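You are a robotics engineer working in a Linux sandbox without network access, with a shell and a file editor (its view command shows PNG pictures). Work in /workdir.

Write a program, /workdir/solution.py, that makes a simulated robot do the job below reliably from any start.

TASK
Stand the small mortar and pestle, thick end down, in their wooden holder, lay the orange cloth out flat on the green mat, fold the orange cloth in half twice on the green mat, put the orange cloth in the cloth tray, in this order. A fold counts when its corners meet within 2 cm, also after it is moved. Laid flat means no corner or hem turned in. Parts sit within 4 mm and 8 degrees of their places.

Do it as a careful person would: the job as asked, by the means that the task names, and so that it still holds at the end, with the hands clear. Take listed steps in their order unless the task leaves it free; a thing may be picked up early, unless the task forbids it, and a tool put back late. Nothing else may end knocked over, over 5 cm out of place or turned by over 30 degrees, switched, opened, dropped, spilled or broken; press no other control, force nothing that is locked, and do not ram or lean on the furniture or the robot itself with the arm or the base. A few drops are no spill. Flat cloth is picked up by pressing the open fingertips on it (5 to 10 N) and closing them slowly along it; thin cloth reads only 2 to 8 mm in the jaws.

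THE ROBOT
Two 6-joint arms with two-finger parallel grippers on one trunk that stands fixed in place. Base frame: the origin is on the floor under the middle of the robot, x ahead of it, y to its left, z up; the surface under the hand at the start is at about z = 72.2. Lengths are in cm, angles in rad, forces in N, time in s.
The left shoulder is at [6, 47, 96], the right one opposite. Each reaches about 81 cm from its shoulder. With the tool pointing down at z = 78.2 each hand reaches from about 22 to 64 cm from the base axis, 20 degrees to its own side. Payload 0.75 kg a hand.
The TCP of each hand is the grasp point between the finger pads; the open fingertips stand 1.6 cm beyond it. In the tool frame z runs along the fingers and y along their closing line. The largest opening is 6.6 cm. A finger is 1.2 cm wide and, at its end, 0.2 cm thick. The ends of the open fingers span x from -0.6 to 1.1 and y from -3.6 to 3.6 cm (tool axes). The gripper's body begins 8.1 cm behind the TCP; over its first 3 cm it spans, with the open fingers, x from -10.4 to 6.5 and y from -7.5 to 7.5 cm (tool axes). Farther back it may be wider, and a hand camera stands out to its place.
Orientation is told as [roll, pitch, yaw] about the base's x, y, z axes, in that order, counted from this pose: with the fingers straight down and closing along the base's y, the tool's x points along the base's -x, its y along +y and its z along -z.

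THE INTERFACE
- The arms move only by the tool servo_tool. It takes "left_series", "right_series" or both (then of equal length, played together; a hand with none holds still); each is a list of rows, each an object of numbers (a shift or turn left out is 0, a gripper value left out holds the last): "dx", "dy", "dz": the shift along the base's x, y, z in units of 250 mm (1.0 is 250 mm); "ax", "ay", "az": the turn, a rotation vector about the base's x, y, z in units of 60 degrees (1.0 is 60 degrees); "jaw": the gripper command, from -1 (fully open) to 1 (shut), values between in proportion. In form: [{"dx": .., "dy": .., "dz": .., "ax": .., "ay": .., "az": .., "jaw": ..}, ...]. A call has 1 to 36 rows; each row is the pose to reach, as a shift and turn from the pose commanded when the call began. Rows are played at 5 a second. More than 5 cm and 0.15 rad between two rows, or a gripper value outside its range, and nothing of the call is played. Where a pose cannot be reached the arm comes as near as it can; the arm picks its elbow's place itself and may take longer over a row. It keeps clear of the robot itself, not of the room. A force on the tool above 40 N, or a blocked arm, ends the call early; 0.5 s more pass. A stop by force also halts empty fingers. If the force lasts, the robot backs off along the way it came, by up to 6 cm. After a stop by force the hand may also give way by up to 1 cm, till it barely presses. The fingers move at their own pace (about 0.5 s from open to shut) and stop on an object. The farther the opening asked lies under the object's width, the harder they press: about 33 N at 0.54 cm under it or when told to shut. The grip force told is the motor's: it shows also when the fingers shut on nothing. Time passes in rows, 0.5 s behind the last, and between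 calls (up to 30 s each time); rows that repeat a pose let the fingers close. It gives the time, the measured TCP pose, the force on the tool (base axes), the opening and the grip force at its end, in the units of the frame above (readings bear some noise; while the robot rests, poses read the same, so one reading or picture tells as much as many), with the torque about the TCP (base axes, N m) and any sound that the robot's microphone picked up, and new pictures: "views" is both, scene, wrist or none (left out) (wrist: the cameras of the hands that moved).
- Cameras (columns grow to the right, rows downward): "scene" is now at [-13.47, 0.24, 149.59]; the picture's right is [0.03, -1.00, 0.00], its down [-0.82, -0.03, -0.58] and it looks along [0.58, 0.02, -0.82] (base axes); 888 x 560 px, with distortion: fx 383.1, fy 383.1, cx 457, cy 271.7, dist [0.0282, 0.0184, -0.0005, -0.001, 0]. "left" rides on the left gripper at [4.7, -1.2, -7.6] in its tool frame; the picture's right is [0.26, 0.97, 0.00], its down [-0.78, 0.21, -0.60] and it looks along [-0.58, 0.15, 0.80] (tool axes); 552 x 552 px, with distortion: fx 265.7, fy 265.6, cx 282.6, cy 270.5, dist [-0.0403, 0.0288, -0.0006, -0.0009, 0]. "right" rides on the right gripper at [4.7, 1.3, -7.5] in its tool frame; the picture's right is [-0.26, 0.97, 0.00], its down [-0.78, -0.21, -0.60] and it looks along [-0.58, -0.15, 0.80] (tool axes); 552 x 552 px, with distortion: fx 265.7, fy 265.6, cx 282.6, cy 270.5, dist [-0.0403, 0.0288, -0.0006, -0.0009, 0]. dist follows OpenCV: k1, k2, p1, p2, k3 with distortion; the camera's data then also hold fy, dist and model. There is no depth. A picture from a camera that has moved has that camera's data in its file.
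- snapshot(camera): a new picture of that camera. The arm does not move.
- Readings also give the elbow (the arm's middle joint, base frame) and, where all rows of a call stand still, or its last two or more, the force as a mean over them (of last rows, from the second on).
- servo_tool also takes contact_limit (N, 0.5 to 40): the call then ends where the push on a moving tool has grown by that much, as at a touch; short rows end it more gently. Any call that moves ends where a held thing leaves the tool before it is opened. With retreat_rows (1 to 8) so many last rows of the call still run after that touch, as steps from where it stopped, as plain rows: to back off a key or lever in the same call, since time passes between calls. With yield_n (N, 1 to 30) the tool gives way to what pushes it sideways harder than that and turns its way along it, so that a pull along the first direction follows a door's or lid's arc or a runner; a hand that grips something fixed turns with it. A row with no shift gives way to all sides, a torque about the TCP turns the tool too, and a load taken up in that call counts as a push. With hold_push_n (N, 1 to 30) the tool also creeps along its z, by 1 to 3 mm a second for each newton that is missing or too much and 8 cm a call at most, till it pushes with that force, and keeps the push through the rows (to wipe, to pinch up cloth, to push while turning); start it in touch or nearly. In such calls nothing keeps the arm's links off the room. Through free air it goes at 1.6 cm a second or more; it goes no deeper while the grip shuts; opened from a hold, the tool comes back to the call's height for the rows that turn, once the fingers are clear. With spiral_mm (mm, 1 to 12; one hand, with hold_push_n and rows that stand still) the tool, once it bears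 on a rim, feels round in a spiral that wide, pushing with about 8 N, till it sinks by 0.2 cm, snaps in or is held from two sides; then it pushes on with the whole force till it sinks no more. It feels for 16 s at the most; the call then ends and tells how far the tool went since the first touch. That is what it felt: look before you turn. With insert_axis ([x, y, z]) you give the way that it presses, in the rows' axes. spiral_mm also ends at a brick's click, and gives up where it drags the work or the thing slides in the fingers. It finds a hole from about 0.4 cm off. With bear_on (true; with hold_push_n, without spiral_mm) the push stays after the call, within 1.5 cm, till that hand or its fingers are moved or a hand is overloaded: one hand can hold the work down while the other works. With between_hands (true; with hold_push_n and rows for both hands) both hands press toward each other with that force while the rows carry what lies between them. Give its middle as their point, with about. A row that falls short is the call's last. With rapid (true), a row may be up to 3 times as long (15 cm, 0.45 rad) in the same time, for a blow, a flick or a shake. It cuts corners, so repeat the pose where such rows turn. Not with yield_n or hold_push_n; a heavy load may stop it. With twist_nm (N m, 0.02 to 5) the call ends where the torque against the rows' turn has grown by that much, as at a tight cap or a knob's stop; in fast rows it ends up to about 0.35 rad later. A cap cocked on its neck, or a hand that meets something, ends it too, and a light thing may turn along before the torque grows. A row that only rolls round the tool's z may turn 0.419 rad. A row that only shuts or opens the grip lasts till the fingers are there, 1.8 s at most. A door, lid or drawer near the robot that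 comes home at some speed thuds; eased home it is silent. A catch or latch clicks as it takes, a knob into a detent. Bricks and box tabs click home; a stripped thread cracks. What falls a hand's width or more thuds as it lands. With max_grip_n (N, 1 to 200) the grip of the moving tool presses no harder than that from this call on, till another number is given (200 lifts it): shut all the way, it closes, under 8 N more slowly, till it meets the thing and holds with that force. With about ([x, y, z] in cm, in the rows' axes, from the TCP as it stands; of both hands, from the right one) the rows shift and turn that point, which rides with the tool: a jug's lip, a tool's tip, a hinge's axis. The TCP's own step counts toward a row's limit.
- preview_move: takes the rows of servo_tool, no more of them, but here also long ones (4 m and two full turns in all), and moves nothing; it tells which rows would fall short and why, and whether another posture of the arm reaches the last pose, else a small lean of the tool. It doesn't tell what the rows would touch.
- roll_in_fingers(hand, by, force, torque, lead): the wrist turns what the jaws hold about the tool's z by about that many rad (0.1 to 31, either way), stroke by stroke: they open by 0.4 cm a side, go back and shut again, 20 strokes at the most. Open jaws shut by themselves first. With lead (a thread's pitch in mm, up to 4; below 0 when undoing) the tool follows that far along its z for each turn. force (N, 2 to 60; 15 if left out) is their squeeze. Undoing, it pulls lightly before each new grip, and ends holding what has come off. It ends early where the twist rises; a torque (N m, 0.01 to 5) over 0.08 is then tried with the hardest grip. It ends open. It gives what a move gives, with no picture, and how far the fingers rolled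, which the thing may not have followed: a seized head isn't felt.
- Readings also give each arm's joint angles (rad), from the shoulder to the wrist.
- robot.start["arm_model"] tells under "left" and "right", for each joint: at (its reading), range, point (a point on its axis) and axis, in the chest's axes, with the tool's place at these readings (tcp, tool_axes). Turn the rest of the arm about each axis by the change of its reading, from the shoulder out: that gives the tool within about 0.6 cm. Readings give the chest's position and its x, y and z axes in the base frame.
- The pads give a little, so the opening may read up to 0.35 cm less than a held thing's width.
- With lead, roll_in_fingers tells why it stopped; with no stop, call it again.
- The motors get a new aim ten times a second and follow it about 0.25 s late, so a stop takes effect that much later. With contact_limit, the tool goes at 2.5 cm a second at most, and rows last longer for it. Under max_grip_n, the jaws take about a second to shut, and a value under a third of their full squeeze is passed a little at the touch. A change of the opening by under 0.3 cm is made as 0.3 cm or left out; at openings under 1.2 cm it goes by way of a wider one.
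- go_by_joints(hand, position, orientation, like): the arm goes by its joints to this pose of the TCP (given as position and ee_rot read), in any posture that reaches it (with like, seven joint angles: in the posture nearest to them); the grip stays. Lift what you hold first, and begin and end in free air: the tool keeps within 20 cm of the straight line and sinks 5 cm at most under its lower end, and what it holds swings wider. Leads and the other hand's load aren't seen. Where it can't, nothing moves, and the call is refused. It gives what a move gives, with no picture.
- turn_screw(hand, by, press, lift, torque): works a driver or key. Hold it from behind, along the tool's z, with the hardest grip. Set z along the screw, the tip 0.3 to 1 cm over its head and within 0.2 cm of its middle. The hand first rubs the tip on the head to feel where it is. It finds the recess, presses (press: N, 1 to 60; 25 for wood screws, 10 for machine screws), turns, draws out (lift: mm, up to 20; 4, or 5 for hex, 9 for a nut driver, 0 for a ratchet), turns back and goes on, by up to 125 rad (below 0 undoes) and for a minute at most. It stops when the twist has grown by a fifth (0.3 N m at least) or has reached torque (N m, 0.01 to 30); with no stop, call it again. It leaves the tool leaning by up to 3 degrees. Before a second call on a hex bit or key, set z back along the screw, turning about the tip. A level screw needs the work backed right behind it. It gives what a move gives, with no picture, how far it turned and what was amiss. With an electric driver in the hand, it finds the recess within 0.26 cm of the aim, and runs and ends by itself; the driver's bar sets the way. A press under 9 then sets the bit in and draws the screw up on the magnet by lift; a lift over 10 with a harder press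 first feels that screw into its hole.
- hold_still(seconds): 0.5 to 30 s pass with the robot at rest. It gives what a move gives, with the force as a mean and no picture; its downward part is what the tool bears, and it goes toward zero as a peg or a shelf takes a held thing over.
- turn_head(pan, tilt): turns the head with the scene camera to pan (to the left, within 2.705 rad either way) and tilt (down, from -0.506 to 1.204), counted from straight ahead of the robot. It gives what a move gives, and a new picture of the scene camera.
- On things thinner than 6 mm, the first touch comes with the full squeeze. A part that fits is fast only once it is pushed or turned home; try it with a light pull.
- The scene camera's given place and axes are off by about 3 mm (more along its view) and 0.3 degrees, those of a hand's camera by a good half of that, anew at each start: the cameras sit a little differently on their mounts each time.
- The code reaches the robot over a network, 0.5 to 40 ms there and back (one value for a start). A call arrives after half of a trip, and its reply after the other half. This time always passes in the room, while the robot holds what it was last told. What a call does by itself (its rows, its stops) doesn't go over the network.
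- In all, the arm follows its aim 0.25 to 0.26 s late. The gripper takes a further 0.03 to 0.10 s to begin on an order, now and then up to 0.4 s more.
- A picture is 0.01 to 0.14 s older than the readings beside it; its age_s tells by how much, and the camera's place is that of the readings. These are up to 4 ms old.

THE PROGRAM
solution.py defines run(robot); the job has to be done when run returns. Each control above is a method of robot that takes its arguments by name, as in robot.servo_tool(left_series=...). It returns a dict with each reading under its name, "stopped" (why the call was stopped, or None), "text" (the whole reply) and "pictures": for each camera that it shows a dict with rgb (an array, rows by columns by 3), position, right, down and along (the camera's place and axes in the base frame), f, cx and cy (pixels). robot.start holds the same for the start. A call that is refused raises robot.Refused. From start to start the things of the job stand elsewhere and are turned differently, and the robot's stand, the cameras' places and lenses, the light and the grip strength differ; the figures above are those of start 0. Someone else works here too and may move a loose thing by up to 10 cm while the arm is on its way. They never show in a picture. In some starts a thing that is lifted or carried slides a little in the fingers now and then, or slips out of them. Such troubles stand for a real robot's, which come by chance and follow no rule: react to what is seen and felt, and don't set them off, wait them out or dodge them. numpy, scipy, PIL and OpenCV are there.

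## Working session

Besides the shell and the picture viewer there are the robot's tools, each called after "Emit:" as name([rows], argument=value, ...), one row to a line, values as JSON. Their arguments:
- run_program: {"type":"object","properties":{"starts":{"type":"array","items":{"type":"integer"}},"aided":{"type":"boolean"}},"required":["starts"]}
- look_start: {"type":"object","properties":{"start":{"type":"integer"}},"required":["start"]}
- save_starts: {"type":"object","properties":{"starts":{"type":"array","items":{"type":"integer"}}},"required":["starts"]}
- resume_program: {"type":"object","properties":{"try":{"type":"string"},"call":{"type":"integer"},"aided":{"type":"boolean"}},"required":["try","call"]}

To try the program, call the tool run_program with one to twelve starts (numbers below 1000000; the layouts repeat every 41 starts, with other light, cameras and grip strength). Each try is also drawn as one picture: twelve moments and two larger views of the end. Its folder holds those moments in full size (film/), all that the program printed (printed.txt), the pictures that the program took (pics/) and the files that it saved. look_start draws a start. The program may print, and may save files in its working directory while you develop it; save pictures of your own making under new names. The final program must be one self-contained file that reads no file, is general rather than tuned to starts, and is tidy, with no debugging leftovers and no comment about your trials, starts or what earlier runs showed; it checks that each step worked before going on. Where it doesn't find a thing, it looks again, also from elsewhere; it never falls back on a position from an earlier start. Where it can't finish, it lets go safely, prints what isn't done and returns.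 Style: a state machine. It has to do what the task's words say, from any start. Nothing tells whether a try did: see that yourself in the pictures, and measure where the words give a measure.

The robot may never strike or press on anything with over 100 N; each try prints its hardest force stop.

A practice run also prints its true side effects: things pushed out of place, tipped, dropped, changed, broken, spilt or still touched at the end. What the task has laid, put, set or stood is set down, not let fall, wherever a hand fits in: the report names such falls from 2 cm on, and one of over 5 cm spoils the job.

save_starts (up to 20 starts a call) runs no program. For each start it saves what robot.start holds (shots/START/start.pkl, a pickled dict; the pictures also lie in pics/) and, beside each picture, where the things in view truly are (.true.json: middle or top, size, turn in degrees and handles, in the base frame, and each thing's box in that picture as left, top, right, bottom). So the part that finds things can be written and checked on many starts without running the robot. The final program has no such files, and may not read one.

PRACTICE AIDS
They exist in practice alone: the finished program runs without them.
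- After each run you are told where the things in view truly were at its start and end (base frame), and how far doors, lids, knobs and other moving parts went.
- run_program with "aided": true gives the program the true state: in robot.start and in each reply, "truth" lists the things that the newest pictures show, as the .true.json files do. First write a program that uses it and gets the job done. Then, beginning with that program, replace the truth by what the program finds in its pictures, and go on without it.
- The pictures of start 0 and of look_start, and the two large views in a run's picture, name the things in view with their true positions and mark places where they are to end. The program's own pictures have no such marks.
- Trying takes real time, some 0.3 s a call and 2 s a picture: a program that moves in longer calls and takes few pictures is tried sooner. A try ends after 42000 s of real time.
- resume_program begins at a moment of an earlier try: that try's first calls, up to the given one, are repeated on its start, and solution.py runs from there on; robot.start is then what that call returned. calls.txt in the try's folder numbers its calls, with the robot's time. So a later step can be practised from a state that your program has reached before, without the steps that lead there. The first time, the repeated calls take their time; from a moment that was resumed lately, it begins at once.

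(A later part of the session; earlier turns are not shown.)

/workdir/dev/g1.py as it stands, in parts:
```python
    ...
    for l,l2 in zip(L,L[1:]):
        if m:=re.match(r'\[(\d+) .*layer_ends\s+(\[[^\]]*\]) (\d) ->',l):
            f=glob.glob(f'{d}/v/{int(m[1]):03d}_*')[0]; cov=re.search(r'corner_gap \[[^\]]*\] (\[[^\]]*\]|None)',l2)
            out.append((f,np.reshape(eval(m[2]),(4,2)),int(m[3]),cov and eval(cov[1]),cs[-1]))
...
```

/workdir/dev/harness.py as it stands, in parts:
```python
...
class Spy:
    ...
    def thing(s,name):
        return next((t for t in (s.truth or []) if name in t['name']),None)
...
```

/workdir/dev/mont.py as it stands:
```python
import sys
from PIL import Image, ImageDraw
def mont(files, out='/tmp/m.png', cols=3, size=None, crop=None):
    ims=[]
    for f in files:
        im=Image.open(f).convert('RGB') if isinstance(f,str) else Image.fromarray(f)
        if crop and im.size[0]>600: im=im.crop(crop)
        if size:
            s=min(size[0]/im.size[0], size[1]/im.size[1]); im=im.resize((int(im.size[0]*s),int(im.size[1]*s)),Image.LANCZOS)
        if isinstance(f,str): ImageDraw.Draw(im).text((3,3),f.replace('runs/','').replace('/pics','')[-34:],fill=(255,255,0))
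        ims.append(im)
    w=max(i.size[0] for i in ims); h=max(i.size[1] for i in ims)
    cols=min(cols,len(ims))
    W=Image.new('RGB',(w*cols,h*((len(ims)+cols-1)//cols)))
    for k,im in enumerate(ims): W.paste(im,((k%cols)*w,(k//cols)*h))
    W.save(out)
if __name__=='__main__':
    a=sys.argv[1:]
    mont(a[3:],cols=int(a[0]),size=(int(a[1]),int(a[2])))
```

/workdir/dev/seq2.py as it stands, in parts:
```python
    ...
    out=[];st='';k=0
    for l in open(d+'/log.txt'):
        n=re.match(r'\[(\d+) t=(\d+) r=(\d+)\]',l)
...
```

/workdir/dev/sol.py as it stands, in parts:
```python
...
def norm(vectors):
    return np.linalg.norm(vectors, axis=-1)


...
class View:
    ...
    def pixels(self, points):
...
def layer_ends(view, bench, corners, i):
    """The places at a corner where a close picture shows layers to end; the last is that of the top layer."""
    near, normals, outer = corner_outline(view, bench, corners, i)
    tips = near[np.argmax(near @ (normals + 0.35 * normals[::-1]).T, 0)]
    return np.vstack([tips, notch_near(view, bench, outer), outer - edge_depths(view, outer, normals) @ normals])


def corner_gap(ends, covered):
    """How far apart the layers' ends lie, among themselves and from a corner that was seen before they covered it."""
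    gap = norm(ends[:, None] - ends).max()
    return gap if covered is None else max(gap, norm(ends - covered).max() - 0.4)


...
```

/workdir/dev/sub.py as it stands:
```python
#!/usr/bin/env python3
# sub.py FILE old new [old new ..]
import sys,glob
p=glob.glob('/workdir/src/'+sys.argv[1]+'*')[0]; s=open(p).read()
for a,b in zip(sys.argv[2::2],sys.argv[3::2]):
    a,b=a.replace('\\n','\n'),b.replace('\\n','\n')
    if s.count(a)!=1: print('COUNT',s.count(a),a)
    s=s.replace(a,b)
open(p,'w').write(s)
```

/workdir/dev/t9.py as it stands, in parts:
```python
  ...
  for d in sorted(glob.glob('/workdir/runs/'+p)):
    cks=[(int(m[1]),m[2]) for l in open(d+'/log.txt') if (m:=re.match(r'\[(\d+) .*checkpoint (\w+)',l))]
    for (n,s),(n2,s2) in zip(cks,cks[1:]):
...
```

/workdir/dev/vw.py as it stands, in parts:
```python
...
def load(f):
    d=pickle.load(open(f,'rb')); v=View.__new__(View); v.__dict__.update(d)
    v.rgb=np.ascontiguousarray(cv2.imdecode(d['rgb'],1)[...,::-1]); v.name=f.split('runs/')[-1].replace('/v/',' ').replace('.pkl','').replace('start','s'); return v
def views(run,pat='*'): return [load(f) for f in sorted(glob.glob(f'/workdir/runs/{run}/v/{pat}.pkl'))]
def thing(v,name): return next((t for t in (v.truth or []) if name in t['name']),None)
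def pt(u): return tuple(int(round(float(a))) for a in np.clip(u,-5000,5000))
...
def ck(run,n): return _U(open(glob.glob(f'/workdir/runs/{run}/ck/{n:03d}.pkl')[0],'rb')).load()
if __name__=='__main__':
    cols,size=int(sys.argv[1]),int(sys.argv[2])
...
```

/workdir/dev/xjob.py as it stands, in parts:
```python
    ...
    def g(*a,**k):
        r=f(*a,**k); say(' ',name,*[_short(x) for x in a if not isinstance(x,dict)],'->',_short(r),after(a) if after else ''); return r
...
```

```bash
cd /workdir/dev; cat > g4.py <<'E'
from vw import *
import re
def gaps(run):
  for d in sorted(glob.glob('/workdir/runs/'+run)):
    L=open(d+'/log.txt').readlines(); st=None
    for l,l2 in zip(L,L[1:]):
        if m:=re.match(r'\[(\d+) .*checkpoint (\w+)',l): st=m[2]; cn=int(m[1])
        if m:=re.match(r'\[(\d+) .*layer_ends\s+(\[[^\]]*\]) (\d) ->',l):
            f=glob.glob(f'{d}/v/{int(m[1]):03d}_*')[0]; c=re.search(r'corner_gap \S*(?:\[[^\]]*\]|<\d+>) (\[[^\]]*\]|None) -> ([\d.]+)(?:.*, ([\d.]+)\))?',l2)
            yield dict(f=f,corners=np.reshape(eval(m[2]),(4,2)),i=int(m[3]),cov=c and eval(c[1]),seen=c and float(c[2]),true=c and c[3] and float(c[3]),st=st,ck=(os.path.basename(d),cn))
def draw(g,h=130,S=300):
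    v=load(g['f']); b=ck(*g['ck'])[0].bench; e=layer_ends(v,b,g['corners'],g['i']); cov=g['cov']
    m=v.pixels(np.r_[e.mean(0),72.5]); k=S/(2*h)
    im=cv2.resize(cv2.getRectSubPix(v.rgb,(2*h,2*h),tuple(map(float,m))),(S,S),interpolation=cv2.INTER_CUBIC)
    for j,u in enumerate(v.pixels(np.insert(e,2,72.5,axis=1))): cv2.circle(im,pt((u-m)*k+S/2),3,(255,255,255) if j<2 else (255,255,0) if j==len(e)-1 else (255,0,255),1)
    if cov: cv2.circle(im,pt((v.pixels(np.r_[cov,72.5])-m)*k+S/2),4,(0,0,0),1)
    cv2.putText(im,'%s i%d s%.1f c%.1f t%s'%(v.name.split('_')[1],g['i'],corner_gap(e,None),corner_gap(e,cov),g['true']),(2,14),0,0.5,(255,255,0),1); return im
if __name__=='__main__':
    mont([draw(g) for g in gaps(sys.argv[1]) if g['seen'] and eval(sys.argv[2],{},g)][:24],cols=6,size=(300,300))
E
python3 g4.py '101*' 'st in ("check_packet","check_corners") and seen>1.85 and seen>true+0.5'
```

```text
(no output)
```

View /tmp/m.png

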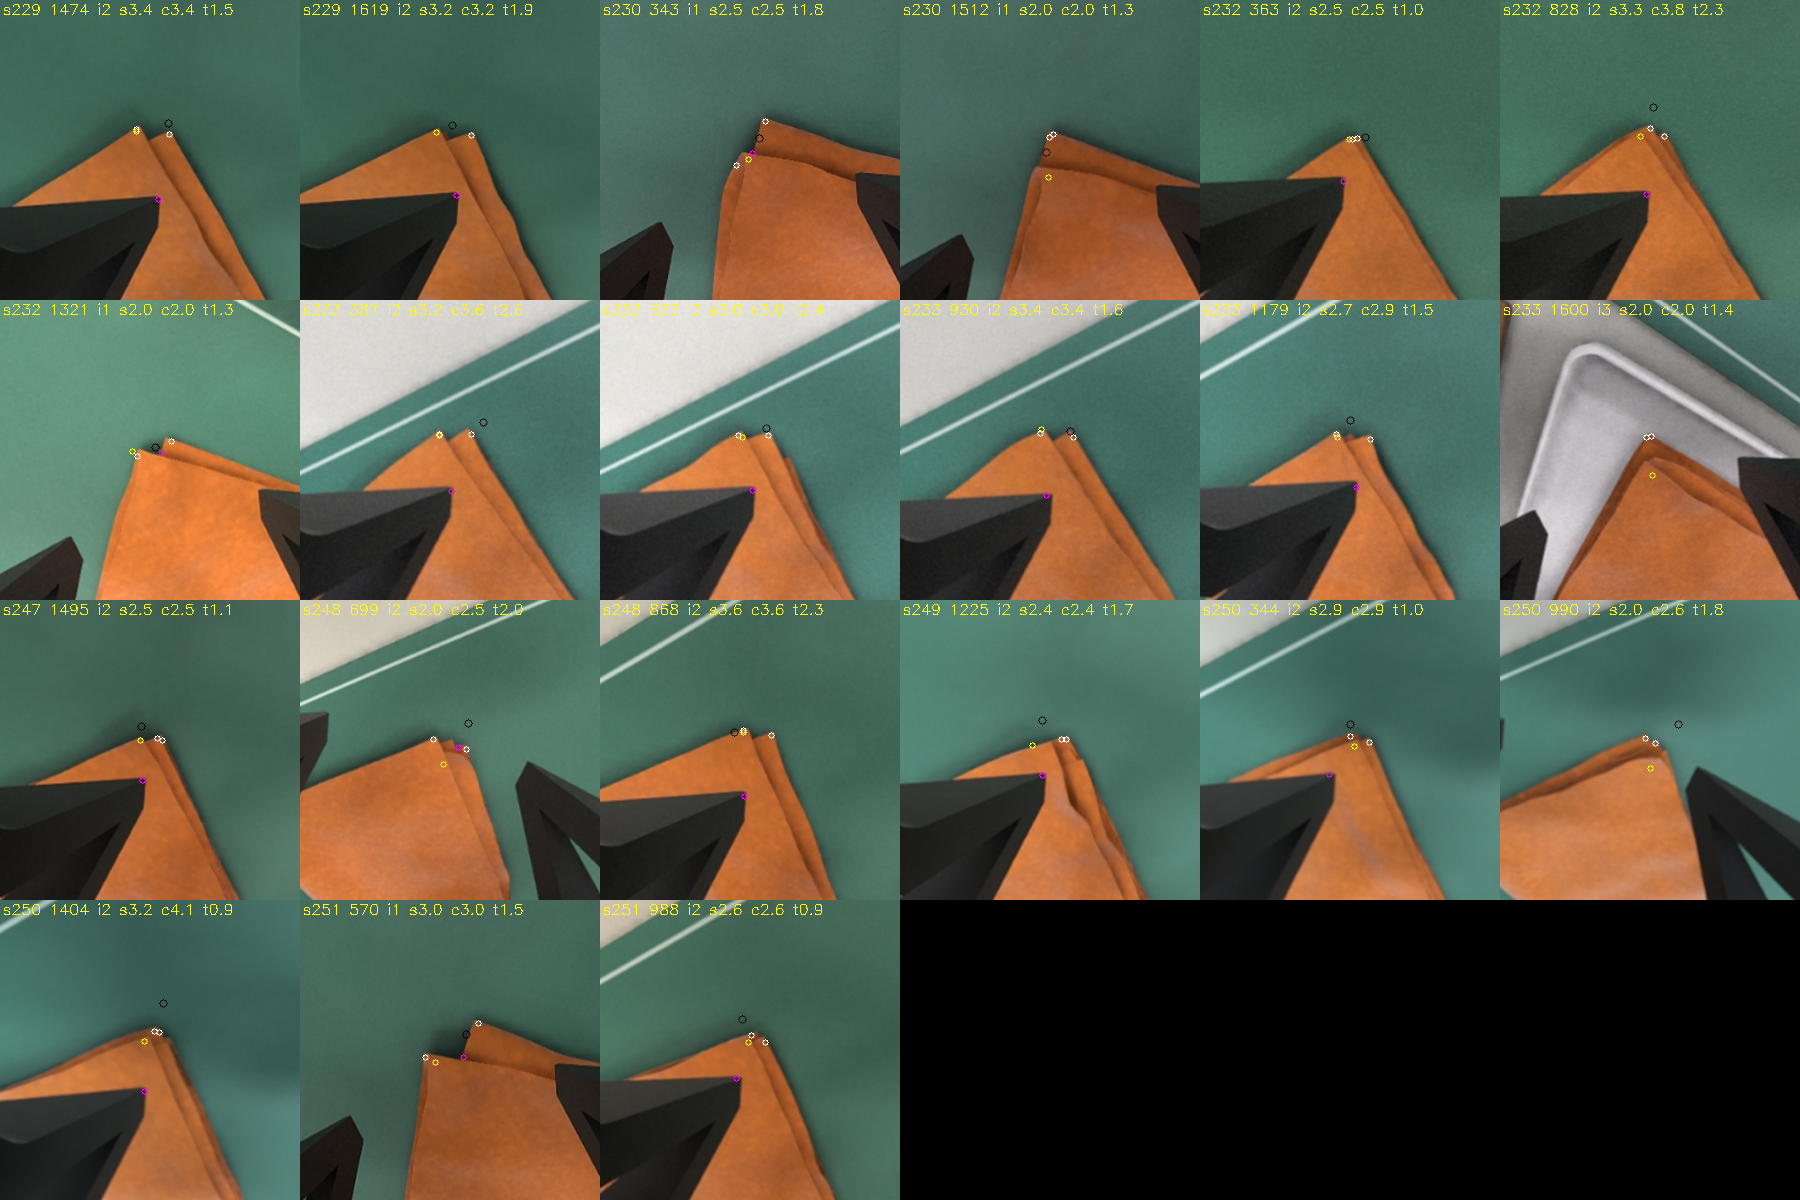

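```bash
cd /workdir; python3 dev/sub.py 50 '    hollow = np.where(norm(outline - corner) < 4, inner_angles(outline, 0.5) - np.pi, 0)' '    free = sample(clear_of_fingers(view).astype(np.float32), view.pixels(np.insert(outline, 2, MAT_Z + 0.2, axis=-1))) > 0.5\n    hollow = np.where(free & (norm(outline - corner) < 4), inner_angles(outline, 0.5) - np.pi, 0)'; dev/b; cd dev; cat > g5.py <<'E'
from g4 import *
G=list(gaps(sys.argv[1])); R=[]
for a,b_ in zip(G,G[1:]):
    if a['st']=='check_packet' and a['seen'] is None:
        b=ck(*a['ck'])[0].bench; v1,v2=load(a['f']),load(b_['f'])
        e1,e2=(layer_ends(v,b,a['corners'],2) for v in (v1,v2)); T=np.array(thing(v2,'orange cloth')['own_corners']); T1=np.array(thing(v1,'orange cloth')['own_corners'])
        R.append((norm(T[:,None]-T).max(),norm(T[:,None,:2]-T[:,:2]).max(),np.ptp(T[:,2]),np.ptp(T1[:,2]),corner_gap(e1,None),corner_gap(e2,None),norm(e2-b_['cov']).max()-0.4 if b_['cov'] else 0,v2.name[5:-5]))
R.sort()
print('true plan dz dz0 | s1 s2 cov')
for a,c in zip(R[::2],R[1::2]+[R[-1]]): print('%.1f %.1f %.1f %.1f | %.1f %.1f %.1f %-9s'%a,'    ','%.1f %.1f %.1f %.1f | %.1f %.1f %.1f %s'%c)
E
python3 g5.py '101*'
```

```text
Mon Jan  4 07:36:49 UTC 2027
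true plan dz dz0 | s1 s2 cov
0.5 0.4 0.5 0.5 | 0.4 0.5 0.4 251 720        0.8 0.8 0.8 0.8 | 0.8 0.9 0.8 251 1272
0.9 0.8 0.5 0.5 | 0.8 1.2 0.6 230 1791       0.9 0.6 0.9 1.0 | 0.7 0.8 1.0 251 988
0.9 0.9 0.4 0.4 | 0.6 0.8 0.7 229 343        0.9 0.9 0.3 0.3 | 0.9 0.8 0.6 232 635
0.9 0.9 0.3 0.4 | 1.1 0.9 1.6 250 1404       1.0 0.8 0.8 0.8 | 0.3 0.4 0.5 232 363
1.0 0.6 0.9 0.9 | 0.7 0.8 0.5 231 539        1.0 0.9 0.8 0.8 | 1.0 1.0 0.8 250 344
1.1 0.8 0.9 1.0 | 0.6 1.1 0.7 247 1495       1.1 0.7 1.0 1.0 | 0.7 1.2 1.3 233 1573
1.2 0.9 0.7 0.8 | 1.2 1.2 1.2 246 776        1.2 0.9 0.8 0.9 | 1.1 1.2 1.6 229 1306
1.2 1.0 1.2 1.2 | 0.4 0.3 0.8 231 1021       1.3 1.3 0.4 0.6 | 0.5 1.0 0.4 230 1508
1.3 1.1 0.9 1.0 | 0.5 0.9 0.5 232 1317       1.4 0.7 1.3 1.3 | 0.4 0.5 0.9 230 617
1.4 1.4 0.7 0.8 | 1.2 1.5 1.9 230 1659       1.5 1.4 1.0 1.1 | 1.3 1.7 0.8 233 1179
1.5 1.2 0.9 0.9 | 1.6 1.6 1.4 250 758        1.5 1.5 0.1 0.1 | 0.2 0.4 0.7 251 566
1.5 1.5 0.7 0.8 | 1.2 1.3 1.2 234 346        1.5 1.4 0.7 0.8 | 1.5 1.5 1.2 229 1474
1.5 0.9 1.3 1.5 | 0.3 0.7 0.4 230 906        1.6 1.6 0.3 0.3 | 1.4 1.5 1.0 233 930
1.7 1.0 1.4 1.4 | 1.1 1.5 0.6 247 903        1.7 1.0 1.6 1.6 | 0.8 1.2 1.1 231 1530
1.7 1.5 0.9 1.0 | 1.4 1.6 1.4 248 1737       1.7 1.7 0.4 0.3 | 1.3 1.8 1.0 249 1225
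1.8 1.4 1.5 1.5 | 1.5 2.0 2.6 250 990        1.8 1.7 0.8 0.9 | 1.1 1.2 1.1 230 339
1.9 1.6 1.3 1.5 | 1.7 1.8 1.6 251 1137       1.9 1.3 1.3 1.4 | 1.2 1.6 0.8 229 648
1.9 1.9 0.5 0.5 | 1.8 1.7 0.5 229 1619       2.0 1.9 1.1 1.1 | 2.0 2.0 2.5 248 699
2.0 1.8 1.0 1.1 | 2.1 2.3 2.4 250 1770       2.2 2.2 0.7 0.8 | 1.7 1.6 1.8 248 1117
2.3 2.2 0.6 0.7 | 0.9 1.2 1.1 232 828        2.3 2.1 1.2 1.3 | 1.9 1.6 1.8 246 1729
2.3 2.3 0.2 0.2 | 1.4 1.3 1.3 248 868        2.4 2.4 0.4 0.5 | 1.2 1.4 1.0 233 636
2.4 2.4 0.6 0.6 | 2.1 1.9 2.5 250 1251       2.5 2.5 0.9 1.0 | 2.5 2.4 1.4 232 1187
2.6 2.6 0.1 0.1 | 1.5 1.6 1.9 233 387        2.9 2.9 0.8 0.8 | 2.5 2.7 1.9 247 1719
3.3 3.3 0.4 0.5 | 3.5 3.6 3.1 248 1553       3.3 3.3 0.4 0.5 | 3.5 3.6 3.1 248 1553
```

```bash
cd /workdir && wc src/*.py && ls dev | tr '\n' ' '
```

```text
   407   2044  17990 src/10_core.py
   217   1241  10678 src/20_mat.py
   103    539   4301 src/30_bench.py
   239   1536  12198 src/40_pieces.py
   149    875   6997 src/45_stand.py
   204   1325  10101 src/50_cloth.py
   361   2240  18333 src/60_handle.py
   597   3327  30122 src/80_job.py
  2277  13127 110720 total
a1.py a2.py a3.py a4.py a5.py a6.py b build.sh c1.py e1.py e10.py e11.py e12.py e13.py e14.py e15.py e16.py e17.py e18.py e19.py e2.py e20.py e21.py e22.py e23.py e24.py e25.py e26.py e27.py e28.py e29.py e3.py e30.py e31.py e32.py e33.py e34.py e35.py e36.py e37.py e38.py e39.py e4.py e40.py e41.py e42.py e43.py e5.py e6.py e7.py e8.py e9.py f1.py f10.py f11.py f12.py f13.py f14.py f15.py f16.py f17.py f18.py f19.py f2.py f20.py f3.py f4.py f5.py f6.py f7.py f8.py f9.py flat.py g1.py g2.py g3.py g4.py g5.py geo.py h1.py h2.py harness.py lg lib0.py mont.py names.py ocol.py old_60_v3.py old_80_v3.py p10.py p11.py p12.py p13.py p9.py put.py s1.py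 seq.py seq2.py side.py sol.py src_v083 src_v085 sub.py t.py t1.py t2.py t3.py t4.py t5.py t6.py t7.py t8.py t9.py tips.py tm.py top.py tr.sh vw.py xcal.py xcloth.py xfilm.py xjob.py xpiece.py xrub.py xscoop.py xstroke.py xtrial.py z.py z2.py z3.py z4.py z5.py zside.py 
```

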